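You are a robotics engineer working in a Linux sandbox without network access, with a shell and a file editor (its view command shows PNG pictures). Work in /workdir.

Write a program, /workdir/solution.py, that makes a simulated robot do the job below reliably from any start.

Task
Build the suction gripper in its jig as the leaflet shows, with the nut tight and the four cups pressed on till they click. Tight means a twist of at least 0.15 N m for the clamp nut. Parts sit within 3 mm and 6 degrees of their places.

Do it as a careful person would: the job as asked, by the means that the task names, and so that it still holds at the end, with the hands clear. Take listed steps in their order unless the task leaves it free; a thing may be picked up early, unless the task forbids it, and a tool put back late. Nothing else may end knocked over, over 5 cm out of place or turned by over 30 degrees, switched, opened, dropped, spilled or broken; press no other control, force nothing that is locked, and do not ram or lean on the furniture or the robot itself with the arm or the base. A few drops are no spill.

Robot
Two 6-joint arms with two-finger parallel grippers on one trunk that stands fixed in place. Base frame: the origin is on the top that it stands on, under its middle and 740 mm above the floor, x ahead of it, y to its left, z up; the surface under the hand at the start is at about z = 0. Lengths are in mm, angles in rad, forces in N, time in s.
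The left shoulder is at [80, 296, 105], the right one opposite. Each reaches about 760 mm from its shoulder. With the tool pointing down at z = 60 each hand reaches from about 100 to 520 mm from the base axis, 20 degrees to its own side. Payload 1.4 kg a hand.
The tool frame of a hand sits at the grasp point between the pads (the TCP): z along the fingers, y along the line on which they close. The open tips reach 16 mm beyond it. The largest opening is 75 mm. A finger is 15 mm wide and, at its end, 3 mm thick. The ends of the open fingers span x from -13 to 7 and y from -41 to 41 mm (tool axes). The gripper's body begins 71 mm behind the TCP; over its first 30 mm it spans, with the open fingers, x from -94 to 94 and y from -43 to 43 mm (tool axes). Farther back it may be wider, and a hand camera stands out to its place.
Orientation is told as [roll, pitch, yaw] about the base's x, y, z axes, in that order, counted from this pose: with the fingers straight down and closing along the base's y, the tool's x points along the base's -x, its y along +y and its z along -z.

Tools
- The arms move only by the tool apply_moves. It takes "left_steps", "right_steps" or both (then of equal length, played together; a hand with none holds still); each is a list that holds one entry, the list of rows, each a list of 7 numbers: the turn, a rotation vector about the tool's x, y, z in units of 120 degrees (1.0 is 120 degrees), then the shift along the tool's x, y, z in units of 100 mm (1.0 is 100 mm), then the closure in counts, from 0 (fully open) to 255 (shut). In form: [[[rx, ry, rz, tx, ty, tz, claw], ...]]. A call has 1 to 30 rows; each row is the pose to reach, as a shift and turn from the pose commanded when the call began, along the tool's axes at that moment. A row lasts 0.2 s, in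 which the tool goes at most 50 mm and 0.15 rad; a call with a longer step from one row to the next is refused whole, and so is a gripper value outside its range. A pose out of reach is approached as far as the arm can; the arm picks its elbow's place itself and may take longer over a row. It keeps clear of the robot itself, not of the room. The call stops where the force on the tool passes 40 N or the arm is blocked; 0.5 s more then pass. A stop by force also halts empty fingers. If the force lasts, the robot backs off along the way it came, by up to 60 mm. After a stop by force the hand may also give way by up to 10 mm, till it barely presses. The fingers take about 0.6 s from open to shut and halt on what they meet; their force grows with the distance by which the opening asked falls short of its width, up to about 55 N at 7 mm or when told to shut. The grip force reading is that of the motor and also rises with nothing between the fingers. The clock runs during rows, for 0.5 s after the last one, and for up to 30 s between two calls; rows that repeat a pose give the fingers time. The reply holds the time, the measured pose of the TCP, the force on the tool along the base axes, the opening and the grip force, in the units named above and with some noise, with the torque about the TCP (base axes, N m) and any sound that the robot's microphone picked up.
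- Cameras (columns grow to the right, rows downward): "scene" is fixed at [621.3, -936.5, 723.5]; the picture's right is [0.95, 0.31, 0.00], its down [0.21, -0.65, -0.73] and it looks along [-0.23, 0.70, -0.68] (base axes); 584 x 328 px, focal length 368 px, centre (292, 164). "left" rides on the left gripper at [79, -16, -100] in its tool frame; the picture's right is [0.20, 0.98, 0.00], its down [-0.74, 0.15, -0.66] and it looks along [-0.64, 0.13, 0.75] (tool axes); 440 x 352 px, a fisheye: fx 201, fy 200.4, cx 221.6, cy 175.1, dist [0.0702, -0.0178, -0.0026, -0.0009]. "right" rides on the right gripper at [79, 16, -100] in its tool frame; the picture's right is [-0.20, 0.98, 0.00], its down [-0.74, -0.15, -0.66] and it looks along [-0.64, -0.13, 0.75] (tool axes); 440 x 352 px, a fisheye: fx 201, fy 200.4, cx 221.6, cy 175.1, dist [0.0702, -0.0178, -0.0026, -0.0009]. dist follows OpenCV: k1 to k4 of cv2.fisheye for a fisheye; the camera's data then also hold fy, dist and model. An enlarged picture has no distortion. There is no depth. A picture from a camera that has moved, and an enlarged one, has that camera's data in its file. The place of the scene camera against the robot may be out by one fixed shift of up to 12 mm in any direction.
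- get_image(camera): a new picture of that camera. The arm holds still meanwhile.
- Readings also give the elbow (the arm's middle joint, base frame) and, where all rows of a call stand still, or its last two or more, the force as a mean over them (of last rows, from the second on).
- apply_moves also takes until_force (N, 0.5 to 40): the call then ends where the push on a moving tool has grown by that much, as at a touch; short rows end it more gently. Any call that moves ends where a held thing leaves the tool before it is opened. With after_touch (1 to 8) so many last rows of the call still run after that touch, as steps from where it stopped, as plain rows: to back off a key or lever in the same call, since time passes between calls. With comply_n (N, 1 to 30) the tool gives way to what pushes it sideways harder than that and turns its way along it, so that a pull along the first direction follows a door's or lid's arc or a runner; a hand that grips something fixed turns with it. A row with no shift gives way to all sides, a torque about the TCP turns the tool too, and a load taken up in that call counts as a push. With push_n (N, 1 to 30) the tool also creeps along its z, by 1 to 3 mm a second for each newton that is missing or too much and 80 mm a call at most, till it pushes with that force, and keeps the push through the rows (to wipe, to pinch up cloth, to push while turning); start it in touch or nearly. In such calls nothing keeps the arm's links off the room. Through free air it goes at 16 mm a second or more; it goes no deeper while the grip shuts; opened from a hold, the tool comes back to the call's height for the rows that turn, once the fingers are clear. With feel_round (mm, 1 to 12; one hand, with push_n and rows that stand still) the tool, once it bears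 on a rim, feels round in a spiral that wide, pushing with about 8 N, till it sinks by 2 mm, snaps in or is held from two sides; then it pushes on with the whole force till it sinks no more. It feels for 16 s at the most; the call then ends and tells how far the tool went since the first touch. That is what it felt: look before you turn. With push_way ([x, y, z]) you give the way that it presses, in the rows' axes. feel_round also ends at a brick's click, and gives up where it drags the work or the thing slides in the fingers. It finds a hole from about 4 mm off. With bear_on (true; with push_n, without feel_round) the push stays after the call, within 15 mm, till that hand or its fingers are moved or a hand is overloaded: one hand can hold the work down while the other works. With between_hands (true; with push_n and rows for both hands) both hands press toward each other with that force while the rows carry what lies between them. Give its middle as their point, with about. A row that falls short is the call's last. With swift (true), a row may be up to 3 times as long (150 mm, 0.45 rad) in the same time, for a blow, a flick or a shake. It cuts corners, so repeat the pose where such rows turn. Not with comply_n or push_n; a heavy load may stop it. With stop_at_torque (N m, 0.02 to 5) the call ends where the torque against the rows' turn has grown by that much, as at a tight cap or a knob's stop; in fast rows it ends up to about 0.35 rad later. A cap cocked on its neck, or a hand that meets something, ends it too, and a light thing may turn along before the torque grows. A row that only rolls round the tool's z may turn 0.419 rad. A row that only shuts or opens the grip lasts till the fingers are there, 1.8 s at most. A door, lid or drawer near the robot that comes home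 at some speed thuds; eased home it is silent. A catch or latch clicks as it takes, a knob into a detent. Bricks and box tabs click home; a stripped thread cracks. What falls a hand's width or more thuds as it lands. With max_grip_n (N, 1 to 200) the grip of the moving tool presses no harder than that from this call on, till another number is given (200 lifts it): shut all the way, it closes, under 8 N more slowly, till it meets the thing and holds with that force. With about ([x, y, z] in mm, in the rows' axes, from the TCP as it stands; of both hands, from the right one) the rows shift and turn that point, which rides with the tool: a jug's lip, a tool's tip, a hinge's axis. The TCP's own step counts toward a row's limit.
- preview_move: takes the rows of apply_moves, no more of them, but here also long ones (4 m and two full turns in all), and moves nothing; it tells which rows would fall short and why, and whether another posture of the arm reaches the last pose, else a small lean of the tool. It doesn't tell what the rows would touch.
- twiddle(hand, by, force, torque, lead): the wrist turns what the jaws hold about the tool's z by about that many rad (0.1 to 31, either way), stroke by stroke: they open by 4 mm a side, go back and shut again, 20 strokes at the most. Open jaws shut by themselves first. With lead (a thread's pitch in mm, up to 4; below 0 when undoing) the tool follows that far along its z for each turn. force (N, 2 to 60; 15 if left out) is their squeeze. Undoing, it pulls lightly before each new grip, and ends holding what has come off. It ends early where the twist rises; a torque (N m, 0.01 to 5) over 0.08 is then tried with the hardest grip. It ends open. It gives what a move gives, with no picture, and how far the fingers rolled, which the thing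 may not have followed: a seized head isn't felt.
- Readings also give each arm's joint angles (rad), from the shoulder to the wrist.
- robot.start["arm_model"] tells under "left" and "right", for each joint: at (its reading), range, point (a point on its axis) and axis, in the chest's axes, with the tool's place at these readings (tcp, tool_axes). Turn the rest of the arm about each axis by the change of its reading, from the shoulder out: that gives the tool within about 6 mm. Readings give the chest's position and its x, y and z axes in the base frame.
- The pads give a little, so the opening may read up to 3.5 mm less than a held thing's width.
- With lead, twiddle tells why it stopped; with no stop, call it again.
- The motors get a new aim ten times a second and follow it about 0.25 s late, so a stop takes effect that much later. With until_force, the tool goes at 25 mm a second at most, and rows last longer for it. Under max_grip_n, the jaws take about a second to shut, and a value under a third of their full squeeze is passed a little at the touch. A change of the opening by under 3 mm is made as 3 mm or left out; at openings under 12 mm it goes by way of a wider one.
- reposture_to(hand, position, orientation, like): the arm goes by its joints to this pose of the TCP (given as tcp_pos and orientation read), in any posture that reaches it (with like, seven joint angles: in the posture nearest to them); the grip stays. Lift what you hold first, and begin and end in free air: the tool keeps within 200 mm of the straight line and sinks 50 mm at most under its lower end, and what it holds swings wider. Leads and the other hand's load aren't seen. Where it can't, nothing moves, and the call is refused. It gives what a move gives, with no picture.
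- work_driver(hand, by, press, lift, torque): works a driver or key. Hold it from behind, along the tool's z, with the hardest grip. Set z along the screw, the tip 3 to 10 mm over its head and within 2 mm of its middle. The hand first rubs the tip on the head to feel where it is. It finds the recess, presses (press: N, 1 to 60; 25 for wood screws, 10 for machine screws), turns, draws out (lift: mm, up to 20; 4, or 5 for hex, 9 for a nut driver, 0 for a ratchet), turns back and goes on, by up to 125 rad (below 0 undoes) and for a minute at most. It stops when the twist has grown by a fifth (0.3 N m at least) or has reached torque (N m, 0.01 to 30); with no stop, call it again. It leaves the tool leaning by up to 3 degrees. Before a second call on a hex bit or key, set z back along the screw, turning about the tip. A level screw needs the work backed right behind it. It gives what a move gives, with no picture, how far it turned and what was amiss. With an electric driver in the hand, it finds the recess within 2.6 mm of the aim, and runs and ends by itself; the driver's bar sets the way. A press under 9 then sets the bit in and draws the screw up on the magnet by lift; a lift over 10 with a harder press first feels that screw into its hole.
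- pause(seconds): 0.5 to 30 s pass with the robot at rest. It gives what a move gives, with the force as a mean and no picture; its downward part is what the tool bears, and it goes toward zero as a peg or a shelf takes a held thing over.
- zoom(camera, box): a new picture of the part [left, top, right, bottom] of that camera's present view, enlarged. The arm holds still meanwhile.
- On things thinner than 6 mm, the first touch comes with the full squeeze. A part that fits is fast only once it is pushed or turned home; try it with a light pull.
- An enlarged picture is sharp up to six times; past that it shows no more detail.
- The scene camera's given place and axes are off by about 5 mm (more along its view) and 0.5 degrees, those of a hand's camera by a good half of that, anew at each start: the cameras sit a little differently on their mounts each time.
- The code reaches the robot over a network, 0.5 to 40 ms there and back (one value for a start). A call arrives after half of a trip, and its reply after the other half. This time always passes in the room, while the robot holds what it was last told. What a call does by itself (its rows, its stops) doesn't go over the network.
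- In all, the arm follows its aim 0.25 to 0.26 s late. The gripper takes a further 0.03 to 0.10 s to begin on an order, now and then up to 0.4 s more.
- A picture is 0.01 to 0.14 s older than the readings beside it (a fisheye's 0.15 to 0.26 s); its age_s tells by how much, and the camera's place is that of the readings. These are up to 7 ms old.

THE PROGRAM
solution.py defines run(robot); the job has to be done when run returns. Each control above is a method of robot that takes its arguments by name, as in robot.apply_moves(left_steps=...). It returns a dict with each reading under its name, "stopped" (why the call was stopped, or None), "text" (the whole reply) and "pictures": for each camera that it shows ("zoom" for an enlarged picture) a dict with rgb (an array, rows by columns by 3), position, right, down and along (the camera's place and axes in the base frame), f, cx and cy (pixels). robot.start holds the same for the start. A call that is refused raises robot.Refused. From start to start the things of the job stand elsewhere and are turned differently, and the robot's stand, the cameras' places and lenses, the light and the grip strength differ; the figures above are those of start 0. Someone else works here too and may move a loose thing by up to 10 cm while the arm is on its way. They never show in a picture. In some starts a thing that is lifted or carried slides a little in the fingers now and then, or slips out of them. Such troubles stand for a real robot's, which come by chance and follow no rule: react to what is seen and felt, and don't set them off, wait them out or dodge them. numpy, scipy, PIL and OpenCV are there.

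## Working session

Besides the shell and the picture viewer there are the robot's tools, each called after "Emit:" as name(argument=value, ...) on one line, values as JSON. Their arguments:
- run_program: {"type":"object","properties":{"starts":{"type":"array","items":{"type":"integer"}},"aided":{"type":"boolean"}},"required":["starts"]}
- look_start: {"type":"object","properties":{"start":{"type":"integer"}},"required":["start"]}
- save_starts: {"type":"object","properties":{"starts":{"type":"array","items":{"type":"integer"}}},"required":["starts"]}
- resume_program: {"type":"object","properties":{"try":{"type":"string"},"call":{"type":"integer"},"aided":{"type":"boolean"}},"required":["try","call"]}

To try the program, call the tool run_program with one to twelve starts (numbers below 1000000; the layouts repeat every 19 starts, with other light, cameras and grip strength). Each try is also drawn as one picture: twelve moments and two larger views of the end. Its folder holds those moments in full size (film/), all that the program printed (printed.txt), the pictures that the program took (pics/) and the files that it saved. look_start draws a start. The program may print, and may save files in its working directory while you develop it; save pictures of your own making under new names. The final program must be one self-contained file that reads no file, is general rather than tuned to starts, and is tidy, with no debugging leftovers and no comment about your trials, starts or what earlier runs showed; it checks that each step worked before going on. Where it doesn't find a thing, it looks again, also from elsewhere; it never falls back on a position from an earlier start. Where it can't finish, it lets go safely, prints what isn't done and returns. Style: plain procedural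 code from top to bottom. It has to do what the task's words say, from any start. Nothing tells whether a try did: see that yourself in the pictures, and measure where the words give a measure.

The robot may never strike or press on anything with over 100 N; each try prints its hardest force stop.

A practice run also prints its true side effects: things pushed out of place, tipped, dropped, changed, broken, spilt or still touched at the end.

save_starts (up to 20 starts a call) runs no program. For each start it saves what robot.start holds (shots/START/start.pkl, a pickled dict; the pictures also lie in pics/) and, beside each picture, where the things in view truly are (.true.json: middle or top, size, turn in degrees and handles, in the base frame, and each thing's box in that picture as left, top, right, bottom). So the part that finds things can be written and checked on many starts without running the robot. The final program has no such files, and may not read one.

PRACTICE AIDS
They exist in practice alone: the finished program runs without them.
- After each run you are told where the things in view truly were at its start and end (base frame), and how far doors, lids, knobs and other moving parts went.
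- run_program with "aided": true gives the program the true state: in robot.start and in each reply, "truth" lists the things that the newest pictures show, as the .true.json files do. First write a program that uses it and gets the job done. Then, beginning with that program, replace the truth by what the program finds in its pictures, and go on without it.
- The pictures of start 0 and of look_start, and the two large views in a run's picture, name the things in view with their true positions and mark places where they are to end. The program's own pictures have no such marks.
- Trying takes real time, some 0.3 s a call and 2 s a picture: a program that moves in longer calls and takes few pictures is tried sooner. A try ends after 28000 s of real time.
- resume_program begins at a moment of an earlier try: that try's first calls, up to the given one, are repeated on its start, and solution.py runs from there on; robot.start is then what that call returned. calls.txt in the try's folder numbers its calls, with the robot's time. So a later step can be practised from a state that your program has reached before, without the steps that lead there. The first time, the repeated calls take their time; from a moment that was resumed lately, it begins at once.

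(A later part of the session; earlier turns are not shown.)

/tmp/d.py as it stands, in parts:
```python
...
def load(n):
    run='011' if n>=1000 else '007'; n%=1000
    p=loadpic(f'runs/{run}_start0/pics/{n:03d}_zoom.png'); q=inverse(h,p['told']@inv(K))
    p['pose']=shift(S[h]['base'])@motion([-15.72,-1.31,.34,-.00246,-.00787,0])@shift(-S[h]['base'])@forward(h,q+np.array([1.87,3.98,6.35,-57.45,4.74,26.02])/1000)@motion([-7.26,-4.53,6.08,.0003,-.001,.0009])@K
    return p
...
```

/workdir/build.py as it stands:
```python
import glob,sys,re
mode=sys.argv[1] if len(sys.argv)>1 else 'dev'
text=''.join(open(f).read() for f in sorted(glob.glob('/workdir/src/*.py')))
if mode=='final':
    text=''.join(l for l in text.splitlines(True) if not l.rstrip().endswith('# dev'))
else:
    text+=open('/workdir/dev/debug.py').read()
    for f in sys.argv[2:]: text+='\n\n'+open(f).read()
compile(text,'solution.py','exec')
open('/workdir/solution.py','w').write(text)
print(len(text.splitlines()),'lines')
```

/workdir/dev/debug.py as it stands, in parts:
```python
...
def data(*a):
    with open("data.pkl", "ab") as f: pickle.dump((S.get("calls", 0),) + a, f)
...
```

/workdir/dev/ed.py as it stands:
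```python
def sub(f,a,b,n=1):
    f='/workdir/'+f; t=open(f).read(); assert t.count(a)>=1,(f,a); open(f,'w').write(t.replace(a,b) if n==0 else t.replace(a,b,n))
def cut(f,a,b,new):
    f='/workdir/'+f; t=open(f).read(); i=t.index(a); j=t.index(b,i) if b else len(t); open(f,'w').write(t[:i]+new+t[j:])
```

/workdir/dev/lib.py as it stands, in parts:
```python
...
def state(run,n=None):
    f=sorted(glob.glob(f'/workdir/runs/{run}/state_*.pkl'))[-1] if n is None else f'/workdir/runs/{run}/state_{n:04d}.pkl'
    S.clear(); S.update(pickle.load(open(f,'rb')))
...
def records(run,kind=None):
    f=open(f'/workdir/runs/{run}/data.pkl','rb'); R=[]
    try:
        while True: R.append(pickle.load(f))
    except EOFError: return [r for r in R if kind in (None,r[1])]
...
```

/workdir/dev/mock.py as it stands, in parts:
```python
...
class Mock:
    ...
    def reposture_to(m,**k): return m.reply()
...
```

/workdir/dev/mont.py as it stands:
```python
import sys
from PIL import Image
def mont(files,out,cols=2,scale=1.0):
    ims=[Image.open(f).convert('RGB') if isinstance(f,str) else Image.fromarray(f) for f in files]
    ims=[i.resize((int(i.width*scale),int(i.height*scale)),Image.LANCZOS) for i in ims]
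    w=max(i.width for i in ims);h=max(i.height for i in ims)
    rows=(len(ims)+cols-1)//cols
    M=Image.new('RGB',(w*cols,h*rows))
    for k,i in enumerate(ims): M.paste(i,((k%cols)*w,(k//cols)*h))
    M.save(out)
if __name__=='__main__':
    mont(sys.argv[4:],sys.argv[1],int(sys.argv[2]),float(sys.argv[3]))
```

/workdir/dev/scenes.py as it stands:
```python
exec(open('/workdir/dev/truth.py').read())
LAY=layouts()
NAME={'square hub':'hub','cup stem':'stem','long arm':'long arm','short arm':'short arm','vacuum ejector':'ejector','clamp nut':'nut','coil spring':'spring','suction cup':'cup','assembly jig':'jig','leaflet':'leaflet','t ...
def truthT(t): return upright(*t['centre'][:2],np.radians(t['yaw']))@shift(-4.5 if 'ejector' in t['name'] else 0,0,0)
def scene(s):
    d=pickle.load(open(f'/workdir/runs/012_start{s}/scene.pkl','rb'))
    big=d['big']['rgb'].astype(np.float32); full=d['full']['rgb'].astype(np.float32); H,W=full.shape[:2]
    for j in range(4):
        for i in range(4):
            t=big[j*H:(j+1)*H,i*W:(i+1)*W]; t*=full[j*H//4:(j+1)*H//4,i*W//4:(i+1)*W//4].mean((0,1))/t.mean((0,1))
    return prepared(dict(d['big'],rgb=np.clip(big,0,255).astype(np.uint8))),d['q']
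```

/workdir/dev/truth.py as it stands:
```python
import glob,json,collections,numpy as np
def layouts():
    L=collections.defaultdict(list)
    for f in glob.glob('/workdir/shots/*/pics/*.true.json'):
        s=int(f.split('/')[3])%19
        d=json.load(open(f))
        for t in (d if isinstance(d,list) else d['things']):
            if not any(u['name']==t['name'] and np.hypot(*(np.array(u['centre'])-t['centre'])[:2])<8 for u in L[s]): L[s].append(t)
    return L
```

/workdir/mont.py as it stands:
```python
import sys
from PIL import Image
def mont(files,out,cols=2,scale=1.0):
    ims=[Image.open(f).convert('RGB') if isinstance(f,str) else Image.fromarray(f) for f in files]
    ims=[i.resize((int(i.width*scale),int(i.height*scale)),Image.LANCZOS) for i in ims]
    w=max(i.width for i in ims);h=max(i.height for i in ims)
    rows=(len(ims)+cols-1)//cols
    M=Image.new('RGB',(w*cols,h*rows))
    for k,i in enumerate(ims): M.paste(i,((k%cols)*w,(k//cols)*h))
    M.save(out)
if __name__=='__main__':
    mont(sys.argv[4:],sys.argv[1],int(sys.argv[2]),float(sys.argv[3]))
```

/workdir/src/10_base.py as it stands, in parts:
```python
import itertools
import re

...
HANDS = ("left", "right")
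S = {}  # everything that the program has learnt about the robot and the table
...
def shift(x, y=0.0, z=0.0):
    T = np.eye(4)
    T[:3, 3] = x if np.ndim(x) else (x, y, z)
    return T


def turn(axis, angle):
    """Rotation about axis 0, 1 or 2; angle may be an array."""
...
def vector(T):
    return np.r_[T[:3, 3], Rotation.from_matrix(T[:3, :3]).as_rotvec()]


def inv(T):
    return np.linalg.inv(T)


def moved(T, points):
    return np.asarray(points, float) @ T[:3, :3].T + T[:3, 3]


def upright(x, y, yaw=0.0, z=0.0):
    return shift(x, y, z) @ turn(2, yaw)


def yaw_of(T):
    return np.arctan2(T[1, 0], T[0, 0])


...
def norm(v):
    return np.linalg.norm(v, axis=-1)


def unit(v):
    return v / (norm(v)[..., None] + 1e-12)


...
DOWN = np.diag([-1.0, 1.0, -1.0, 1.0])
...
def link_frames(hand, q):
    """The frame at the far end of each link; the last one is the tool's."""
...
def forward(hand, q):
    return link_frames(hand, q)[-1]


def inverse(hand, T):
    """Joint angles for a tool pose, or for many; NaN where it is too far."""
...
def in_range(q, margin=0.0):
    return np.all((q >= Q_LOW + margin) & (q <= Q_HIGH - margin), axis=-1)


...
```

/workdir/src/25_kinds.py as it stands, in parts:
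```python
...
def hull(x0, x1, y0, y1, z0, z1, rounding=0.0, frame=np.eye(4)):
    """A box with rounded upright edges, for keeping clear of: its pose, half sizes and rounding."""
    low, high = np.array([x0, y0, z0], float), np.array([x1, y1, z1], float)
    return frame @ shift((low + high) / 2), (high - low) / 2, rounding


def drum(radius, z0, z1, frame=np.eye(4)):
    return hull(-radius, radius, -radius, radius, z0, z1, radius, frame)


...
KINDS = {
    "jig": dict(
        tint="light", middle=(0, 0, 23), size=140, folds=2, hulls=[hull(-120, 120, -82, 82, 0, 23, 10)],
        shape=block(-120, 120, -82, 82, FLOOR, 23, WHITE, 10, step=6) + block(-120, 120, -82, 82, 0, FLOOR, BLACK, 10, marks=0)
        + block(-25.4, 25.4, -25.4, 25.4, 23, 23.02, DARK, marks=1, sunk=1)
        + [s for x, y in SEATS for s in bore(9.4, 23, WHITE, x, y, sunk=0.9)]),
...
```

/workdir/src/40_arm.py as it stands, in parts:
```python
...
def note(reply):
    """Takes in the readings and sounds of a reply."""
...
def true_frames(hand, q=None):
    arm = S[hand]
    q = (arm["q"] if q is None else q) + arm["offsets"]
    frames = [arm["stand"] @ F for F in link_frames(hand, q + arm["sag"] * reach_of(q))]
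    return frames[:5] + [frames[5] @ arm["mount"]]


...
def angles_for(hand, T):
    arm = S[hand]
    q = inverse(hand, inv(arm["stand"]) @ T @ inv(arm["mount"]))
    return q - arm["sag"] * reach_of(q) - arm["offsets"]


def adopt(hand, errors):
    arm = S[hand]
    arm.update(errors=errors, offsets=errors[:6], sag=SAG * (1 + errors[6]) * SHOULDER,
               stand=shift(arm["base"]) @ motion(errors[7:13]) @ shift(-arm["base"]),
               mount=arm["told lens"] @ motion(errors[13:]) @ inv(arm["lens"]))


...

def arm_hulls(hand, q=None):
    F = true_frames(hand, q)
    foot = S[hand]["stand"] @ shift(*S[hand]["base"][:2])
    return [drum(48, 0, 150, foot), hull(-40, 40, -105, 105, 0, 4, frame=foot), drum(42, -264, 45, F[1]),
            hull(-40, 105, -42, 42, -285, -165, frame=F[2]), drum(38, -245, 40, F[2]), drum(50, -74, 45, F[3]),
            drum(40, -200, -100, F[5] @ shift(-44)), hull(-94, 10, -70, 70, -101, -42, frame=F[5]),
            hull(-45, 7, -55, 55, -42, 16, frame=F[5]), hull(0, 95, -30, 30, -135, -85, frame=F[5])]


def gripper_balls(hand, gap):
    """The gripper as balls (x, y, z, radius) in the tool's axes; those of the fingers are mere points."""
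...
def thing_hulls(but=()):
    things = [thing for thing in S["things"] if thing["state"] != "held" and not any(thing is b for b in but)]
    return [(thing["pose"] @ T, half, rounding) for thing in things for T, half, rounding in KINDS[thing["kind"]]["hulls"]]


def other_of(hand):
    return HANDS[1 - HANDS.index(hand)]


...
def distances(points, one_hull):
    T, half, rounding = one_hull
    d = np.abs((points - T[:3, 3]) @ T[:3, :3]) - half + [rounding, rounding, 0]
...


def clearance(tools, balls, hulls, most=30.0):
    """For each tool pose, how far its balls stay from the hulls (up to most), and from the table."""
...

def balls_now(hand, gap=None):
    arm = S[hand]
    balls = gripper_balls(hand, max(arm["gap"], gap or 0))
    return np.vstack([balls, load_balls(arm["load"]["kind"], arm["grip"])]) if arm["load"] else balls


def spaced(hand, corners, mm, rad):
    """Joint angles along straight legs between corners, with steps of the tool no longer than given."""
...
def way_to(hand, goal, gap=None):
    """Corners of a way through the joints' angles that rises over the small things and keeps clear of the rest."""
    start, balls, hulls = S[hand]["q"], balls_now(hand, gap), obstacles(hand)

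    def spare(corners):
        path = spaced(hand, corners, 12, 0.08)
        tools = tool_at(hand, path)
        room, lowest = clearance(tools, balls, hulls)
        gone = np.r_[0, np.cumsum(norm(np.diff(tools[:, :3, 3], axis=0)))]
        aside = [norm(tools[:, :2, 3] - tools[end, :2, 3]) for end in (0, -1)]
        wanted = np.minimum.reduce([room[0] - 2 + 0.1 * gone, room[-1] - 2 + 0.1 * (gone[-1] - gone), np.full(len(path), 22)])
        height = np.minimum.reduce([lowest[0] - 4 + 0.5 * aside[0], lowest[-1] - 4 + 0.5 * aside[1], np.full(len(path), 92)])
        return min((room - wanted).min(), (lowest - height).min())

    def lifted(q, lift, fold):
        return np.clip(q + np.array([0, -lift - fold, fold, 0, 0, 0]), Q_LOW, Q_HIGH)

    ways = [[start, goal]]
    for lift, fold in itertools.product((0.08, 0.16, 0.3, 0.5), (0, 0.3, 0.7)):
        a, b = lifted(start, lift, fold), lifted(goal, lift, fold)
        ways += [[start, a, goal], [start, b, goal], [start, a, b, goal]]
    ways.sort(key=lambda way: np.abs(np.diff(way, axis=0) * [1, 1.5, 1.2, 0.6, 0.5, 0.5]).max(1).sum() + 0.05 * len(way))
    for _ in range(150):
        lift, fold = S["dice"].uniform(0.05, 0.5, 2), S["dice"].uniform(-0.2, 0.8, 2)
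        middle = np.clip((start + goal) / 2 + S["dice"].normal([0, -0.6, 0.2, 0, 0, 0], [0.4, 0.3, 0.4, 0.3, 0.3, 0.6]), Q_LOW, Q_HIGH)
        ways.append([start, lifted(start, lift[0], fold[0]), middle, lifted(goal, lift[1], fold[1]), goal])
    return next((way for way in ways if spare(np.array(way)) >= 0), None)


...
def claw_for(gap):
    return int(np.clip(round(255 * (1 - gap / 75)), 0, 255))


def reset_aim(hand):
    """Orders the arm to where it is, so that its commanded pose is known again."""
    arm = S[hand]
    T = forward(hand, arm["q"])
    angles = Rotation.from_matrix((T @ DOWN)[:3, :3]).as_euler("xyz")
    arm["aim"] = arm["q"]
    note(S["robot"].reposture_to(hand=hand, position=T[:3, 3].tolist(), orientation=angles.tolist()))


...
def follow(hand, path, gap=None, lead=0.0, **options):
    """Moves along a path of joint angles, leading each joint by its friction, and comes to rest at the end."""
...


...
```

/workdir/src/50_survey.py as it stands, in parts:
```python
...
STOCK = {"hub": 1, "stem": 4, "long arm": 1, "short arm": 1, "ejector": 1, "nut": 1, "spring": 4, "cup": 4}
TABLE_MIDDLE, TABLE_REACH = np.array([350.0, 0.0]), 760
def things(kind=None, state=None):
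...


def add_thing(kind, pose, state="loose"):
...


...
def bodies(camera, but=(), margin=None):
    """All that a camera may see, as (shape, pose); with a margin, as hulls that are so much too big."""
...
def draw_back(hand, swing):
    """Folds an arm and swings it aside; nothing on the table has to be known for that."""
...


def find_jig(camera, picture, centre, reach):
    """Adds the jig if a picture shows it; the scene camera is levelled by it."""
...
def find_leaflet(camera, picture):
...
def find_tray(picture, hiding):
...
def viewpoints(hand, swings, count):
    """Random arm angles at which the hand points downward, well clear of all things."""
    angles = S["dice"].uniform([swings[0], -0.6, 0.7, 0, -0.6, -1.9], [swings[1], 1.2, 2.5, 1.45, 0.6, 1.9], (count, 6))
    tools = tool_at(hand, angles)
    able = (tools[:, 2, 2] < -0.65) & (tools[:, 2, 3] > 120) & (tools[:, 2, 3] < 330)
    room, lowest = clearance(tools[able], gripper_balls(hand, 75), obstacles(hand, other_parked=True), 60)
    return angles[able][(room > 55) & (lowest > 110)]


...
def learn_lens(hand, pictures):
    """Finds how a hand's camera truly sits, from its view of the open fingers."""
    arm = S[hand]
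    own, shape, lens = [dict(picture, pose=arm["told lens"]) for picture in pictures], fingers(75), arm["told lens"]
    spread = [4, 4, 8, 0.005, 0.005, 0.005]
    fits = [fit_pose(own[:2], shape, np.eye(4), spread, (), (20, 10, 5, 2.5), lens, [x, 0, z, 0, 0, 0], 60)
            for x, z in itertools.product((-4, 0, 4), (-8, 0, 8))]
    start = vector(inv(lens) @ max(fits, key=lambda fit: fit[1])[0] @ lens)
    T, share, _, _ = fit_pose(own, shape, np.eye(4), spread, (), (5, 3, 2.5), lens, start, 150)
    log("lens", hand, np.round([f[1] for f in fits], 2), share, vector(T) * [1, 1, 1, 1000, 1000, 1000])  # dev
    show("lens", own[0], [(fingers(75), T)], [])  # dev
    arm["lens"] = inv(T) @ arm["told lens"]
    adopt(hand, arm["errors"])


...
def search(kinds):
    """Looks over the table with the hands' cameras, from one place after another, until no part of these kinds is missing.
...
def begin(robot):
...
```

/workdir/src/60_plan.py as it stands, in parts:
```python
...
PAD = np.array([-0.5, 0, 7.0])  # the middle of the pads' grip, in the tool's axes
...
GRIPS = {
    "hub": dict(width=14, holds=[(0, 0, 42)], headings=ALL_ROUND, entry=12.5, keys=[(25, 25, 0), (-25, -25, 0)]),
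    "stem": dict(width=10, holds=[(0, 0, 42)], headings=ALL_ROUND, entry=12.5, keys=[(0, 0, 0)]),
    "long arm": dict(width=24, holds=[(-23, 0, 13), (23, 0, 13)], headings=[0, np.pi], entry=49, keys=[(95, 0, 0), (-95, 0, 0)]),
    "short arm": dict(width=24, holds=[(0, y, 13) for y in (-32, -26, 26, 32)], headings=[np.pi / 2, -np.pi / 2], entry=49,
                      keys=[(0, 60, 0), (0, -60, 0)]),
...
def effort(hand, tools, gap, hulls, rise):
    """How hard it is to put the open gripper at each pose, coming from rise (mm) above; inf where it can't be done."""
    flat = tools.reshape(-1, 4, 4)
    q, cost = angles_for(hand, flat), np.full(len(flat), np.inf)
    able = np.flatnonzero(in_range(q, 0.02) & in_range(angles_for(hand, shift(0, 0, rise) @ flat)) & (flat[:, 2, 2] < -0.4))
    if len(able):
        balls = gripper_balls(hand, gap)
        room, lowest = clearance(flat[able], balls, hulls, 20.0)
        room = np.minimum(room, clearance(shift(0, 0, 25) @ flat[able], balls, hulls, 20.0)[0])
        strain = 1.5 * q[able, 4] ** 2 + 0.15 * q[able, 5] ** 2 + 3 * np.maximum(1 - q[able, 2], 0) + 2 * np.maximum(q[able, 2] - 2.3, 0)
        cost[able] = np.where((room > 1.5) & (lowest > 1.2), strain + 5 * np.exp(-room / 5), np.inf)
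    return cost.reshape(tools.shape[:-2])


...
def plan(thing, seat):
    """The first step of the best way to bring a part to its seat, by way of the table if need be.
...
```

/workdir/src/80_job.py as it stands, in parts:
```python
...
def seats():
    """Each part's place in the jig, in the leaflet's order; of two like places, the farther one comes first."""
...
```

```bash
cd /workdir && cat > /tmp/s5.py <<'E'
exec(open('/workdir/dev/lib.py').read())
exec(open('/workdir/dev/scenes.py').read())
W=pickle.load(open('/workdir/dev/worlds.pkl','rb'))
for s in range(19):
    w=W.get(s,[]) if isinstance(W,dict) else W[s]; j=[T for k,T in w if k=='jig']
    out=[]
    for k,T in w:
        if k in GRIPS:
            d=[norm(T[:2,3]-S[h]['base'][:2]) for h in HANDS]; m=norm(T[:2,3])
            if min(d)<200 or min(d)>620 or m<130: out.append('%s(%d,%d|%d,%d%s)'%(k,*T[:2,3],*d,',m%d'%m if m<130 else ''))
    print(s,len([1 for k,T in w if k in GRIPS]),len([t for t in LAY[s] if NAME.get(t['name']) in GRIPS]),sorted({k for k,T in w if k not in GRIPS}),'jig(%d,%d,%d)'%(*j[0][:2,3],np.degrees(yaw_of(j[0]))) if j else '',*out)
E
python3 /tmp/s5.py
```

```text
0 16 16 []  stem(56,81|219,381,m98) spring(167,-193|504,151) spring(94,-60|361,242,m111) cup(680,-397|932,627) cup(705,-495|1023,673)
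1 16 16 ['jig', 'leaflet', 'tray'] jig(329,-95,-45) stem(32,177|126,477) stem(43,82|218,382,m92) spring(113,-42|346,263,m120) spring(74,43|257,343,m85) spring(-21,82|232,390,m84)
2 17 17 ['jig', 'leaflet', 'tray'] jig(364,-202,-45) spring(186,186|169,502) stem(95,-150|451,154) stem(180,-229|542,139) spring(76,90|210,390,m117)
3 16 17 []  ejector(202,-393|707,170) cup(160,-312|620,100)
4 16 16 []  stem(218,-230|553,172)
5 16 16 []  long arm(228,193|199,520) stem(61,64|236,364,m88) stem(18,110|194,412,m111) spring(181,-290|602,121) stem(120,31|275,336,m123) cup(681,-374|916,625)
6 16 16 []  spring(116,-54|358,252,m127) stem(74,132|168,432) spring(93,11|290,312,m93) cup(768,-376|978,712)
7 17 17 ['jig', 'leaflet', 'tray'] jig(364,-202,-45) stem(183,-180|495,171) spring(72,132|168,432) stem(83,20|280,320,m85)
8 16 17 []  hub(112,18|286,322,m113) spring(16,72|232,374,m73) cup(677,-548|1048,664)
9 16 17 []  stem(42,144|157,444) stem(-27,189|141,496) cup(690,-521|1034,667)
10 16 16 []  hub(181,-145|461,196) short arm(658,-483|985,625) spring(49,135|165,435) nut(696,-401|946,643)
11 16 17 []  hub(89,-151|451,151) short arm(687,-168|782,640) stem(245,-297|625,185) stem(73,46|254,346,m86) spring(80,-33|333,267,m86) cup(656,-508|1004,631)
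12 16 16 []  stem(103,33|270,335,m108) spring(25,167|137,468) nut(693,-428|964,645) cup(744,-307|914,684)
13 16 16 []  stem(211,175|196,498)
14 16 17 []  hub(127,-150|454,164) long arm(104,-29|331,274,m107) stem(109,133|174,435)
15 16 17 []  stem(136,369|102,673) cup(69,142|158,442) cup(233,-201|530,199)
16 17 17 ['jig'] jig(400,-166,-45) short arm(714,-575|1092,709) stem(79,-71|371,229,m106)
17 16 16 []  spring(50,91|209,391,m103) stem(174,-241|552,128) spring(59,144|156,444) cup(716,-501|1035,686) cup(701,-382|935,646)
18 16 17 []  stem(215,178|197,502) stem(160,-216|525,130) spring(116,-135|438,174) cup(746,-449|1015,701)
```

```bash
cd /workdir && ls runs | grep "^012" | tr '\n' ' '; cat > dev/mkworlds.py <<'E'
exec(open('/workdir/dev/lib.py').read())
exec(open('/workdir/dev/scenes.py').read())
from multiprocessing import Pool
def log(*a): pass
def one(s):
    state('037_start40'); S['things']=[]; add_thing('mast',np.eye(4),'fixed')
    try: p,q=scene(s)
    except Exception as e: return s,None
    for h in HANDS:
        S[h]['lens']=S[h]['told lens']; adopt(h,np.zeros(19)); S[h]['q']=np.array(q[h]) if isinstance(q,dict) else q[HANDS.index(h)]; S[h]['load']=None
    find_jig('scene',p,TABLE_MIDDLE,450)
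    if things('jig'): find_leaflet('scene',p); find_tray(p,bodies('scene',margin=4))
    return s,[(t['kind'],t['pose']) for t in S['things']]
W={}
for s,w in Pool(4).map(one,range(19)):
    parts=[(NAME[t['name']],truthT(t)) for t in LAY[s] if NAME.get(t['name']) in GRIPS]
    W[s]=(w or [])+parts
    print(s,len(parts),[(k,*T[:2,3].round().astype(int).tolist(),round(np.degrees(yaw_of(T)))) for k,T in w or [] if k not in('mast','wall')])
pickle.dump(W,open('/workdir/dev/worlds2.pkl','wb'))
E
time python3 dev/mkworlds.py
```

```text
012_start0 012_start1 012_start2 012_start25 012_start3 012_start4 012_start5 012_start7 012_start8 012_start9 0 16 [('jig', 372, -205, 135), ('leaflet', 622, -9, -44), ('tray', 777, -297, 0)]
1 16 [('jig', 338, -88, 135), ('leaflet', 531, 190, -47), ('tray', 729, -224, 0)]
2 17 [('jig', 361, -203, 135), ('leaflet', 557, 44, -48), ('tray', 769, -232, 0)]
3 17 []
4 16 [('jig', 365, -203, 135), ('leaflet', 659, -2, -47), ('tray', 718, -324, 0)]
5 16 [('jig', 352, -202, 135), ('leaflet', 584, 23, -45), ('tray', 755, -286, 0)]
6 16 []
7 17 [('jig', 364, -212, 135), ('leaflet', 584, 27, -48), ('tray', 722, -424, 0)]
8 17 [('jig', 370, -201, 135), ('leaflet', 550, 115, -49), ('tray', 769, -182, 0)]
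9 17 [('jig', 385, -168, 135), ('leaflet', 651, 43, -47), ('tray', 767, -247, 0)]
10 16 []
11 17 []
12 16 []
13 16 []
14 17 []
15 17 []
16 17 []
17 16 []
18 17 []
real	0m27.733s
user	0m39.641s
sys	0m10.804s
```

```bash
cd /workdir && cat > /tmp/s4.py <<'E'
exec(open('/workdir/dev/lib.py').read())
state('037_start40')
for h in HANDS:
    S[h]['lens']=S[h]['told lens']; adopt(h,np.zeros(19))
D=[]
for l in open('/workdir/runs/038_start0/log.txt'):
    p=l.split()
    if p[3] not in HANDS: continue
    hand=p[3]; swing,r,tilt,roll=map(float,p[4:8])
    m=re.findall(r'row (\d)[:,]? ([^;|]*)[^|]*?short by ([\d.]+) mm',l)
    if (m and m[0][0]=='1') or (swing==1.6 and r>190) or (swing==1.6 and r>160 and roll==0): continue
    z=float(m[0][2]) if m else 0
    T=shift(*S[hand]['base'][:2])@turn(2,swing)@shift(r,0,z)@turn(1,-tilt)@DOWN@turn(2,roll)
    D.append((hand,T,bool(m),(hand[0],swing,r,tilt,roll,z)))
def room(hand,T,hs,up):
    b=gripper_balls(hand,60); F=true_frames(hand,inverse(hand,T)); foot=shift(*S[hand]['base'][:2])
    return min(clearance(T[None],b,[(foot@a,c,d) for a,c,d in hs],99.)[0][0],clearance((inv(F[1])@T)[None],b,[drum(up,-264,45)],99.)[0][0])
for hs,up in (([drum(64,0,165),hull(-55,55,-125,125,0,38,20),hull(-50,50,-84,84,0,95,20)],56),([drum(64,0,165),hull(-55,55,-125,125,0,38,20),hull(-55,55,-88,88,0,110,20)],56)):
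    R=np.array([room(h,T,hs,up) for h,T,_,_ in D]); B=np.array([d[2] for d in D])
    print('boundary',np.sort(R[B]).round(0)); print('pass',np.sort(R[~B]).round(0)[:14]); print([d[3] for d,r in zip(D,R) if d[2] and r>0])
E
python3 /tmp/s4.py
```

```text
boundary [-23. -23. -22. -22. -20. -19. -19. -19. -19. -18. -18. -18. -18. -18. -18. -18. -14. -14. -14. -14. -12. -11. -11. -11. -11. -10.  -9.  -9.  -9.  -9.  -9.  -8.  -7.  -7.  -6.  -5.  -5.  -5.  -5.
  -4.  -2.  -1.  -1.  -1.  -0.]
pass [-19. -10.  -6.  -5.  -4.   3.   3.   3.   7.   9.  10.  10.  13.  13.]
[]
boundary [-23. -23. -22. -22. -20. -19. -19. -19. -19. -18. -18. -18. -18. -18. -18. -18. -16. -14. -14. -14. -14. -13. -12. -11. -11. -11. -11. -11. -10. -10.  -9.  -9.  -9.  -9.  -9.  -8.  -8.  -7.  -5.
  -5.  -5.  -3.  -3.  -1.  -0.]
pass [-19. -10. -10.  -6.  -6.  -6.  -5.   3.   7.   9.  10.  10.  13.  13.]
[]
```

```bash
cd /workdir && python3 - <<'E'
exec(open('dev/ed.py').read())
sub('src/40_arm.py','''def balls_now(hand, gap=None):''','''def own_room(hand, q, gap):
    """For each set of angles, how far the gripper stays outside the zone that the robot keeps free round its own body."""
    F, balls = link_frames(hand, q), gripper_balls(hand, gap)
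    feet = [(shift(*S[side]["base"][:2]) @ T, half, rounding) for side in HANDS for T, half, rounding in FOOT_ZONE]
    return np.minimum(clearance(F[5], balls, feet + KINDS["mast"]["hulls"])[0], clearance(inv(F[1]) @ F[5], balls, [drum(56, -264, 45)])[0])


def balls_now(hand, gap=None):''')
sub('src/40_arm.py','''def arm_hulls(hand, q=None):''','''FOOT_ZONE = [drum(64, 0, 165), hull(-55, 55, -125, 125, 0, 38, 20), hull(-55, 55, -88, 88, 0, 110, 20)]


def arm_hulls(hand, q=None):''')
sub('src/40_arm.py','''        return min((room - wanted).min(), (lowest - height).min())
''','''        if (room < wanted).any() or (lowest < height).any():
            return False
        own = own_room(hand, path, max(S[hand]["gap"], gap or 0))
        return own.min() >= min(own[0] - 1, own[-1] - 1, 3)
''')
sub('src/40_arm.py','def spare(corners):','def is_clear(corners):')
sub('src/40_arm.py','if spare(np.array(way)) >= 0), None)','if is_clear(np.array(way))), None)')
sub('src/40_arm.py','''    note(S["robot"].reposture_to(hand=hand, position=T[:3, 3].tolist(), orientation=angles.tolist()))
''','''    with contextlib.suppress(S["robot"].Refused):  # an arm that has stopped short of its own body is ordered there already
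        note(S["robot"].reposture_to(hand=hand, position=T[:3, 3].tolist(), orientation=angles.tolist()))
''')
sub('src/10_base.py','import itertools\n','import contextlib\nimport itertools\n')
sub('src/60_plan.py','''        room = np.minimum(room, clearance(shift(0, 0, 25) @ flat[able], balls, hulls, 20.0)[0])
''','''        room = np.minimum.reduce([room, clearance(shift(0, 0, 25) @ flat[able], balls, hulls, 20.0)[0], own_room(hand, q[able], gap) + 1.5])
''')
sub('src/50_survey.py','''    return angles[able][(room > 55) & (lowest > 110)]''','''    return angles[able][(room > 55) & (lowest > 110) & (own_room(hand, angles[able], 75) > 5)]''')
E
cat > dev/plans.py <<'E'
exec(open('/workdir/dev/lib.py').read())
from multiprocessing import Pool
W=pickle.load(open('/workdir/dev/worlds2.pkl','rb'))
def world(s):
    state('037_start40'); S['things']=[]; w=list(W[s])
    if not any(k=='jig' for k,T in w): w+=[(k,T) for k,T in W[2] if k in('jig','leaflet','wall','mast')] if s not in (3,15) else [('mast',np.eye(4)),('jig',upright(330,100 if s==15 else -100,np.pi/2)),('wall',upright(760,0,-np.pi/2))]
    for h in HANDS: S[h]['lens']=S[h]['told lens']; adopt(h,np.zeros(19)); S[h]['load']=None; S[h]['q']=S[h]['rest']
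    for k,T in w: add_thing(k,T,'loose' if k in GRIPS else 'fixed')
    S['jig']=things('jig')[0]; S['front']=S['jig']['pose']; S['main']=min(HANDS,key=lambda h:norm(S['jig']['pose'][:2,3]-S[h]['base'][:2]))
def one(s):
    global log
    out=[]; L=[]
    log=lambda *a: L.append(a)
    world(s); t=time.time()
    for kind,seat in seats():
        loose=sorted(things(kind,'loose'),key=lambda t:norm(t['pose'][:2,3]-S[S['main']]['base'][:2]))
        if not loose: continue
        for th in loose:
            step=plan(th,seat)
            if step: break
        else: th=loose[0]
        xy=th['pose'][:2,3]
        if not step: out.append('**%s(%d,%d)'%(kind,*xy))
        elif step[2] is not None or L[-1][5]>6: out.append('%s(%d,%d)%s%s%.0f/t%d'%(kind,*xy,step[0][0],'>' if step[2] is not None else '=',L[-1][5],L[-1][7]))
        th.update(state='built',pose=seat)
    return '%d (%ds) '%(s,time.time()-t)+' '.join(out)
if __name__=='__main__':
    for l in Pool(4).imap(one,[int(a) for a in sys.argv[1:]] or range(19)): print(l)
E
time python3 dev/plans.py
```

```text
0 (11s) ejector(468,-352)r>8/t24 nut(606,-361)r>6/t35 cup(705,-495)r>6/t52
1 (23s) **stem(32,177) nut(648,-466)r>6/t45 spring(-21,82)l>8/t0
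2 (9s) ejector(545,-631)r>8/t35 nut(608,-439)r>6/t35
3 (43s) spring(358,291)l>5/t12 **spring(380,-24) **cup(160,-312)
4 (2s) 
5 (4s) long arm(228,193)l>8/t0
6 (12s) **long arm(361,92) **nut(285,-252) **cup(768,-376)
7 (3s) 
8 (21s) short arm(602,-207)r>8/t45 **spring(16,72) cup(677,-548)r>6/t52
9 (10s) long arm(405,81)l>7/t12 cup(690,-521)r>6/t52
10 (11s) nut(696,-401)r>7/t45
11 (11s) short arm(687,-168)r>11/t45 ejector(656,-384)r=8/t45
12 (26s) **short arm(590,-122) nut(693,-428)r>7/t45 spring(327,256)l>6/t12 **spring(25,167) cup(744,-307)r>6/t52
13 (7s) nut(544,-576)r>6/t35
14 (3s) 
15 (16s) **stem(136,369) **short arm(399,114) ejector(399,-173)l=6/t35
16 (13s) **stem(370,168) **short arm(714,-575) **ejector(402,-355) nut(589,-190)r>6/t24
17 (7s) cup(716,-501)r>6/t52
18 (8s) **stem(397,125) long arm(282,237)l>8/t0 nut(616,-550)r>7/t35 **cup(746,-449)
real	1m7.098s
user	2m3.057s
sys	0m5.460s
```

```bash
cd /workdir && cat > /tmp/s6.py <<'E'
exec(open('/workdir/dev/plans.py').read().split("if __name__")[0])
log=lambda *a:None
def best(s,xy,holds,gap,later=()):
    world(s); th=min(things(state='loose'),key=lambda t:norm(t['pose'][:2,3]-xy)); order=list(STOCK)
    S['things']=[t for t in S['things'] if t is th or t['state']=='fixed' or order.index(t['kind'])>order.index(th['kind'])]
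    print(s,th['kind'],xy,'gap',gap)
    for hand in HANDS:
      out=[]
      for leans in ([0],[-12,12],[-24,24]):
        P=np.array(list(itertools.product(holds,range(0,360,10),range(-36,63,7),leans)))
        T=np.array([shift(*xy,h) for h in P[:,0]])@turn(2,np.radians(P[:,1]))@turn(0,np.radians(P[:,3]))@turn(1,-np.radians(P[:,2]))@DOWN@shift(-PAD)
        q=angles_for(hand,T); ok=in_range(q,0.02); T,q,P=T[ok],q[ok],P[ok]
        if not len(T): continue
        hulls=thing_hulls([th,things('mast')[0]])
        room,low=clearance(T,gripper_balls(hand,gap),hulls); own=own_room(hand,q,gap)
        m=np.where((low>1.2)&(room>2),own,-99); k=m.argmax()
        print('   ',hand,'best own %.0f'%m[k],'n>0',(m>0).sum(),P[k],q[k])
best(1,(32,177),(42,54),26)
best(15,(136,369),(42,54),26)
best(12,(25,167),(15,21),30)
best(8,(16,72),(15,21),30)
best(3,(160,-312),(22,29),52)
E
python3 /tmp/s6.py
```

```text
1 stem (32, 177) gap 26
    left best own 8 n>0 49 [ 54 290 -15   0] [-1.56 -0.14  2.29  1.23  0.09 -0.33]
    left best own 10 n>0 149 [ 54 190 -29 -12] [-2.27  0.07  2.24  1.34 -0.17  0.71]
    left best own 8 n>0 273 [ 54   0 -15  24] [-1.27 -0.08  2.32  1.37  0.13 -1.29]
    right best own 11 n>0 70 [ 54 210 -22   0] [ 1.84  0.66  1.3   1.07  0.37 -1.84]
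    right best own 12 n>0 249 [ 54 190 -29 -12] [ 1.89  0.72  1.27  1.02  0.53 -1.4 ]
    right best own 9 n>0 302 [ 54   0 -15  24] [ 1.43  0.5   1.59  0.67 -0.32  1.43]
15 stem (136, 369) gap 26
    left best own 4 n>0 17 [ 42  80 -36   0] [ 1.12  0.17  2.27  1.31  0.16 -0.23]
    left best own 10 n>0 100 [ 42 350 -15 -12] [ 0.47 -0.15  2.37  1.25  0.    0.68]
    left best own 13 n>0 287 [ 42   0  -8 -24] [ 0.76 -0.09  2.33  1.29  0.2   0.83]
    right best own -10 n>0 0 [ 42 120  62   0] [ 1.32  1.14  0.69  0.37 -0.67 -0.43]
    right best own -6 n>0 0 [ 42 110  62  12] [ 1.31  1.12  0.75  0.29 -0.62 -0.14]
    right best own -8 n>0 0 [ 42 100  62  24] [ 1.31  1.08  0.88  0.14 -0.58  0.15]
12 spring (25, 167) gap 30
    left best own -1 n>0 0 [ 21 270 -15   0] [-1.73 -0.    2.31  1.09  0.04 -0.15]
    left best own 1 n>0 2 [ 21 270  -1  12] [-1.95 -0.2   2.42  1.01 -0.19 -0.39]
    left best own 1 n>0 4 [ 21 260  -8  24] [-2.11  0.    2.33  1.1  -0.33 -0.45]
    right best own -3 n>0 0 [21 70 34  0] [1.71 0.46 1.7  0.44 0.26 0.41]
    right best own -3 n>0 0 [ 21  70  34 -12] [1.78 0.55 1.57 0.58 0.46 0.39]
    right best own -3 n>0 0 [ 21  70  34 -24] [1.84 0.66 1.42 0.73 0.64 0.38]
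8 spring (16, 72) gap 30
    left best own -0 n>0 0 [ 21 280  48   0] [-2.01 -0.66  2.83  0.23 -0.44 -0.44]
    left best own -0 n>0 0 [ 21 280  41 -12] [-1.75 -0.67  2.81  0.27 -0.08 -0.4 ]
    left best own 0 n>0 2 [ 21 280  41 -24] [-1.53 -0.71  2.87  0.19  0.22 -0.38]
    right best own -2 n>0 0 [15 40 -8  0] [ 1.55  0.63  1.42  1.17 -0.11  0.85]
    right best own 3 n>0 10 [ 15  60  -8 -12] [1.66 0.83 1.1  1.44 0.09 0.64]
    right best own 6 n>0 14 [ 21  70  -1 -24] [1.78 0.84 1.09 1.46 0.34 0.61]
3 cup (160, -312) gap 52
    left best own -14 n>0 0 [ 29 240  55   0] [-1.27  0.94  1.03  0.39  0.65  0.56]
    left best own 8 n>0 5 [ 29  40 -36 -12] [-1.21  1.11  0.73  0.87  0.52 -1.96]
    left best own 8 n>0 11 [ 22 250  55 -24] [-1.22  1.08  0.82  0.49  0.79  0.16]
    right best own 12 n>0 28 [ 29 310 -36   0] [-0.56  0.18  2.31  1.25 -0.18  0.26]
    right best own 19 n>0 97 [ 29 330 -36 -12] [-0.25  0.26  2.24  1.3   0.01  0.34]
    right best own 24 n>0 204 [ 22 340 -29 -24] [-0.02  0.23  2.27  1.26  0.18  0.5 ]
```

```bash
cd /workdir && cat > dev/t_b.py <<'E'
def run(robot):
    begin(robot)
    dice = np.random.default_rng(int(abs(robot.start["left_wrist_force"][0]) * 100 + abs(robot.start["right_tcp_pos"][1])))
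    for hand in HANDS: draw_back(hand, 1.4)
    for hand in HANDS:
        arm, side = S[hand], np.sign(S[hand]["base"][1])
        for swing, far in ((1.3, 0), (0.6, 0), (0, 0), (-0.7, 0), (-1.4, 0), (-1.45, 1), (-1.3, 2)):
            q0 = np.r_[swing * side, -0.25, 1.85, 1.45, 0, 0] if far < 2 else np.r_[swing * side, 0.3, 1.3, 1.3, 0, 0]
            if swing < -1: q0[0] = -1.1 * side
            follow(hand, spaced(hand, [arm["q"], q0], 38, 0.115), 40)
            done = 0
            while done < (70 if not far else 110):
                gap = dice.choice([24, 50])
                if far == 0: a, r, c = swing * side + dice.uniform(-0.45, 0.45), dice.uniform(90, 150), arm["base"][:2]
                if far == 1: a, r, c = dice.uniform(-0.5, 1.9) * side, dice.uniform(60, 95), np.zeros(2)
                if far == 2:
                    a, r, c = (dice.uniform(0, 1.6) * side, dice.uniform(90, 140), S[other_of(hand)]["base"][:2]) if done % 2 else (dice.uniform(-1.2, 0) * side, dice.uniform(60, 95), np.zeros(2))
                T = shift(*(c + r * np.array([np.cos(a), np.sin(a)])), dice.uniform(10, 50)) @ turn(2, dice.uniform(0, 7)) @ turn(1, -dice.uniform(-0.65, 0.9)) @ DOWN @ shift(-PAD)
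                way = unit(-T[:3, 2] + 0.5 * dice.normal(size=3)); L = shift(60 * way) @ T
                q = inverse(hand, np.array([L, T]))
                if not in_range(q, 0.05).all() or way[2] < 0.2: continue
                own = own_room(hand, q, gap)
                if own[0] < 10 or not -30 < own[1] < 8 or clearance(T[None], gripper_balls(hand, gap), [])[1][0] < 1: continue
                path = np.linspace(arm["aim"], q[0], 8)
                if own_room(hand, path, gap).min() < 3: continue
                poses = [*forward(hand, path[2::2]), L, T]
                steps = [vector(inv(forward(hand, arm["aim"])) @ P) for P in poses]
                steps = [[*(v[3:] / np.radians(120)), *(v[:3] / 100), claw_for(gap)] for v in steps]
                try: text = robot.preview_move(**{hand + "_steps": [steps]})["text"]
                except robot.Refused as e: text = "REF " + str(e)
                data("oracle", hand, far, gap, L, T, text, S[other_of(hand)]["q"]); done += 1
        draw_back(hand, 1.4)
E
python3 build.py dev dev/t_b.py
```

```text
1974 lines
```

Emit:
run_program(starts=[13,4])

```text
start 13: the program ran to its end; ended at 109 s after 1161 calls; force stops 0; side effects: none; picture: runs/039_start13/film.png
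truly, at the start (base frame, mm): square hub middle [442.0, -67.0, 35.0], turned -25.0 degrees; long arm middle [280.0, -332.0, 8.0], turned 133.0 degrees; short arm middle [610.0, -298.0, 11.0], turned 134.0 degrees; vacuum ejector middle [413.0, -422.0, 11.0], turned -133.0 degrees; cup stem middle [370.0, 8.0, 36.0], turned 48.0 degrees; coil spring middle [478.0, -117.0, 12.0], turned 129.0 degrees; cup stem middle [211.0, 175.0, 36.0], turned 42.0 degrees; coil spring middle [321.0, 35.0, 12.0], turned 125.0 degrees; cup stem middle [303.0, -37.0, 36.0], turned -83.0 degrees; coil spring middle [106.0, -94.0, 12.0], turned -150.0 degrees; cup stem middle [248.0, 65.0, 36.0], turned 23.0 degrees; coil spring middle [381.0, -29.0, 12.0], turned -134.0 degrees; clamp nut middle [544.0, -576.0, 9.0], turned -125.0 degrees; suction cup middle [524.0, -164.0, 16.0], turned -170.0 degrees; suction cup middle [515.0, -460.0, 16.0], turned -57.0 degrees; suction cup middle [488.0, -387.0, 16.0], turned -3.0 degrees
truly, at the end (base frame, mm): square hub middle [442.0, -67.0, 35.0], turned -25.0 degrees; long arm middle [280.0, -332.0, 8.0], turned 133.0 degrees; short arm middle [610.0, -298.0, 11.0], turned 134.0 degrees; vacuum ejector middle [413.0, -422.0, 11.0], turned -133.0 degrees; cup stem middle [370.0, 8.0, 36.0], turned 48.0 degrees; coil spring middle [478.0, -117.0, 12.0], turned 129.0 degrees; cup stem middle [211.0, 175.0, 36.0], turned 42.0 degrees; coil spring middle [321.0, 35.0, 12.0], turned 125.0 degrees; cup stem middle [303.0, -37.0, 36.0], turned -83.0 degrees; coil spring middle [106.0, -94.0, 12.0], turned -150.0 degrees; cup stem middle [248.0, 65.0, 36.0], turned 23.0 degrees; coil spring middle [381.0, -29.0, 12.0], turned -134.0 degrees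; clamp nut middle [544.0, -576.0, 9.0], turned -125.0 degrees; suction cup middle [524.0, -164.0, 16.0], turned -170.0 degrees; suction cup middle [515.0, -460.0, 16.0], turned -57.0 degrees; suction cup middle [488.0, -387.0, 16.0], turned -3.0 degrees

start 4: the program ran to its end; ended at 78 s after 1162 calls; force stops 0; side effects: none; picture: runs/039_start4/film.png
truly, at the start (base frame, mm): square hub middle [207.0, -14.0, 35.0], turned -18.0 degrees; long arm middle [367.0, 0.0, 8.0], turned -51.0 degrees; short arm middle [611.0, -218.0, 11.0], turned 56.0 degrees; vacuum ejector middle [553.0, -327.0, 11.0], turned 161.0 degrees; cup stem middle [387.0, 156.0, 36.0], turned 168.0 degrees; coil spring middle [286.0, -314.0, 12.0], turned -10.0 degrees; cup stem middle [256.0, -85.0, 36.0], turned -116.0 degrees; coil spring middle [409.0, 101.0, 12.0], turned 137.0 degrees; cup stem middle [218.0, -230.0, 36.0], turned 39.0 degrees; coil spring middle [219.0, 103.0, 12.0], turned 113.0 degrees; cup stem middle [312.0, 197.0, 36.0], turned 163.0 degrees; coil spring middle [256.0, 200.0, 12.0], turned 92.0 degrees; clamp nut middle [480.0, -132.0, 9.0], turned 106.0 degrees; suction cup middle [514.0, -420.0, 16.0], turned -167.0 degrees; suction cup middle [450.0, -497.0, 16.0], turned -125.0 degrees; suction cup middle [517.0, -611.0, 16.0], turned -155.0 degrees
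truly, at the end (base frame, mm): square hub middle [207.0, -14.0, 35.0], turned -18.0 degrees; long arm middle [367.0, 0.0, 8.0], turned -51.0 degrees; short arm middle [611.0, -218.0, 11.0], turned 56.0 degrees; vacuum ejector middle [553.0, -327.0, 11.0], turned 161.0 degrees; cup stem middle [387.0, 156.0, 36.0], turned 168.0 degrees; coil spring middle [286.0, -314.0, 12.0], turned -10.0 degrees; cup stem middle [256.0, -85.0, 36.0], turned -116.0 degrees; coil spring middle [409.0, 101.0, 12.0], turned 137.0 degrees; coil spring middle [219.0, 103.0, 12.0], turned 113.0 degrees; cup stem middle [312.0, 197.0, 36.0], turned 163.0 degrees; coil spring middle [256.0, 200.0, 12.0], turned 92.0 degrees; clamp nut middle [480.0, -132.0, 9.0], turned 106.0 degrees; suction cup middle [514.0, -420.0, 16.0], turned -167.0 degrees; suction cup middle [450.0, -497.0, 16.0], turned -125.0 degrees; suction cup middle [517.0, -611.0, 16.0], turned -155.0 degrees; suction cup middle [678.0, -424.0, 16.0], turned -172.0 degrees
```

```bash
cd /workdir && cat > /tmp/s7.py <<'E'
exec(open('/workdir/dev/lib.py').read())
import collections
state('037_start40')
for h in HANDS:
    S[h]['lens']=S[h]['told lens']; adopt(h,np.zeros(19))
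D=[]; C=collections.Counter()
for run in ('039_start13','039_start4'):
  for _,_,hand,far,gap,L,T,text,oq in records(run,'oracle'):
    m=re.search(r'row (\d) \(row \d: ([^;]*); short by ([\d.]+) mm',text)
    C[far,(m[1],m[2][-16:]) if m else text[:40]]+=1
    if not m: D.append((hand,far,gap,T,0))
    elif m[1]=='5' and 'meet' in m[2]: D.append((hand,far,gap,shift(unit(L[:3,3]-T[:3,3])*float(m[3]))@T,1))
pickle.dump(D,open('/tmp/oracle.pkl','wb'))
print(sorted(C.items(),key=lambda c:-c[1])[:14])
names=['drum','plate','box','mast0','mast1','mast2','upper']
G=collections.defaultdict(lambda:([],[]))
for hand,far,gap,T,b in D:
    balls=gripper_balls(hand,gap); F=link_frames(hand,inverse(hand,T)); P=moved(T,balls[:,:3])
    side=hand if far<2 else other_of(hand)
    hs=[(shift(*S[side]['base'][:2])@a,c,d) for a,c,d in FOOT_ZONE]+KINDS['mast']['hulls']+[drum(56,-264,45,F[1])]
    d=np.array([distances(P,h)-balls[:,3] for h in hs]); i,j=np.unravel_index(d.argmin(),d.shape)
    x,y,z,r=balls[j]; part='cam' if x>25 else 'finger' if r==0 else 'rail' if r==14 else 'body' if r==20 else 'wrist'
    G[names[i]+('O' if far==2 and i<3 else ''),part,gap if part in('finger','rail') else 0][b].append(d.min())
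for k in sorted(G):
    f,b=G[k]
    if len(f)+len(b)>8: print(k,'free',len(f),np.percentile(f,[0,10,50]).round() if f else '','boundary',len(b),np.percentile(b,[0,25,50,75,100]).round() if b else '')
E
python3 /tmp/s7.py
```

```text
[((0, 'every row is in reach'), 943), ((0, ('5', "the robot's body")), 452), ((1, 'every row is in reach'), 227), ((1, ('5', "the robot's body")), 201), ((2, 'every row is in reach'), 195), ((2, ('5', "the robot's body")), 151), ((2, 'right hand would fall short: row 3, 4, 5'), 24), ((2, 'left hand would fall short: row 3, 4, 5 '), 23), ((2, 'left hand would fall short: row 4, 5 (ro'), 12), ((2, 'right hand would fall short: row 4, 5 (r'), 12), ((2, ('5', 'et the other arm')), 10), ((2, 'left hand would fall short: row 2, 3, 4,'), 5), ((2, 'right hand would fall short: row 2, 3, 4'), 5), ((1, 'left hand would fall short: row 3, 4, 5 '), 3)]
('box', 'body', 0) free 80 [-25. -10.  -3.] boundary 22 [-17. -13.  -9.  -4.   1.]
('box', 'cam', 0) free 54 [-23. -16.  -3.] boundary 2 [-13. -13. -12. -11. -10.]
('box', 'finger', np.int64(24)) free 1 [1. 1. 1.] boundary 20 [-11.  -2.   4.   7.  15.]
('box', 'finger', np.int64(50)) free 4 [-11. -11.  -9.] boundary 29 [-17.  -9.  -2.   4.  16.]
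('box', 'rail', np.int64(24)) free 84 [-22. -13.  -5.] boundary 81 [-20. -10.  -2.   5.  18.]
('box', 'rail', np.int64(50)) free 156 [-25. -19.  -8.] boundary 42 [-22. -14. -10.  -3.  15.]
('boxO', 'body', 0) free 9 [-24. -22. -16.] boundary 1 [-10. -10. -10. -10. -10.]
('boxO', 'finger', np.int64(50)) free 3 [-5. -4. -3.] boundary 10 [-9.  1.  4.  8. 12.]
('boxO', 'rail', np.int64(24)) free 29 [-26. -22. -14.] boundary 10 [-18. -11.  -6.  10.  18.]
('boxO', 'rail', np.int64(50)) free 24 [-26. -24. -17.] boundary 6 [-20. -18. -15. -12.  -7.]
('drum', 'body', 0) free 10 [0. 1. 6.] boundary 21 [-6. -2. -0.  1.  6.]
('drum', 'cam', 0) free 63 [-27. -18.  -7.] boundary 41 [-22. -16. -12.  -8.  10.]
('drum', 'rail', np.int64(50)) free 34 [-13.  -6.   2.] boundary 17 [-16. -10.  -6.  -5.  -3.]
('drumO', 'rail', np.int64(24)) free 11 [-28. -24. -11.] boundary 7 [-13. -10.  11.  12.  13.]
('drumO', 'rail', np.int64(50)) free 14 [-27. -26. -18.] boundary 7 [-7. -3. -1.  6. 13.]
('mast0', 'finger', np.int64(24)) free 39 [-8. -6.  3.] boundary 37 [-3.  1.  3.  5.  7.]
('mast0', 'finger', np.int64(50)) free 82 [-12.  -6.  -1.] boundary 26 [-13.  -7.  -4.  -0.   6.]
('mast1', 'body', 0) free 26 [-18. -17.  -3.] boundary 8 [-13.  -7.  -5.  -0.   5.]
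('mast1', 'finger', np.int64(24)) free 0  boundary 13 [-6. -4. -3.  2. 18.]
('mast1', 'finger', np.int64(50)) free 0  boundary 10 [-12.  -9.  -6.  -5.  34.]
('mast1', 'rail', np.int64(24)) free 75 [-30. -19.  -2.] boundary 97 [-20.  -9.  -6.  -1.  28.]
('mast1', 'rail', np.int64(50)) free 77 [-26. -19. -12.] boundary 52 [-24. -19. -16. -11.  13.]
('mast2', 'cam', 0) free 42 [-28. -14.  -1.] boundary 17 [-20. -13. -12.  -9.   7.]
('mast2', 'rail', np.int64(24)) free 7 [-21. -19.  -4.] boundary 15 [-13.  -8.  -6.  -2.   6.]
('mast2', 'rail', np.int64(50)) free 9 [-25. -24. -12.] boundary 14 [-20. -14. -13.  -9.  -3.]
('plate', 'finger', np.int64(24)) free 117 [-19. -14.   0.] boundary 59 [-19.  -7.  -2.   3.  21.]
('plate', 'finger', np.int64(50)) free 122 [-19. -16.  -6.] boundary 37 [-18. -13.  -7.  -1.  12.]
('plate', 'rail', np.int64(24)) free 8 [-15. -13.  -7.] boundary 3 [-17. -16. -16. -12.  -9.]
('plateO', 'finger', np.int64(24)) free 29 [-19. -12.  -6.] boundary 16 [-15.  -9.  -7.  -1.  12.]
('plateO', 'finger', np.int64(50)) free 30 [-18. -18.  -5.] boundary 9 [-10.  -8.  -7.  -2.  13.]
('upper', 'body', 0) free 15 [-5. -4.  0.] boundary 22 [-4. -1.  0.  1.  3.]
('upper', 'cam', 0) free 193 [-23. -14.  -2.] boundary 49 [-23. -16. -11.  -8.  15.]
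```

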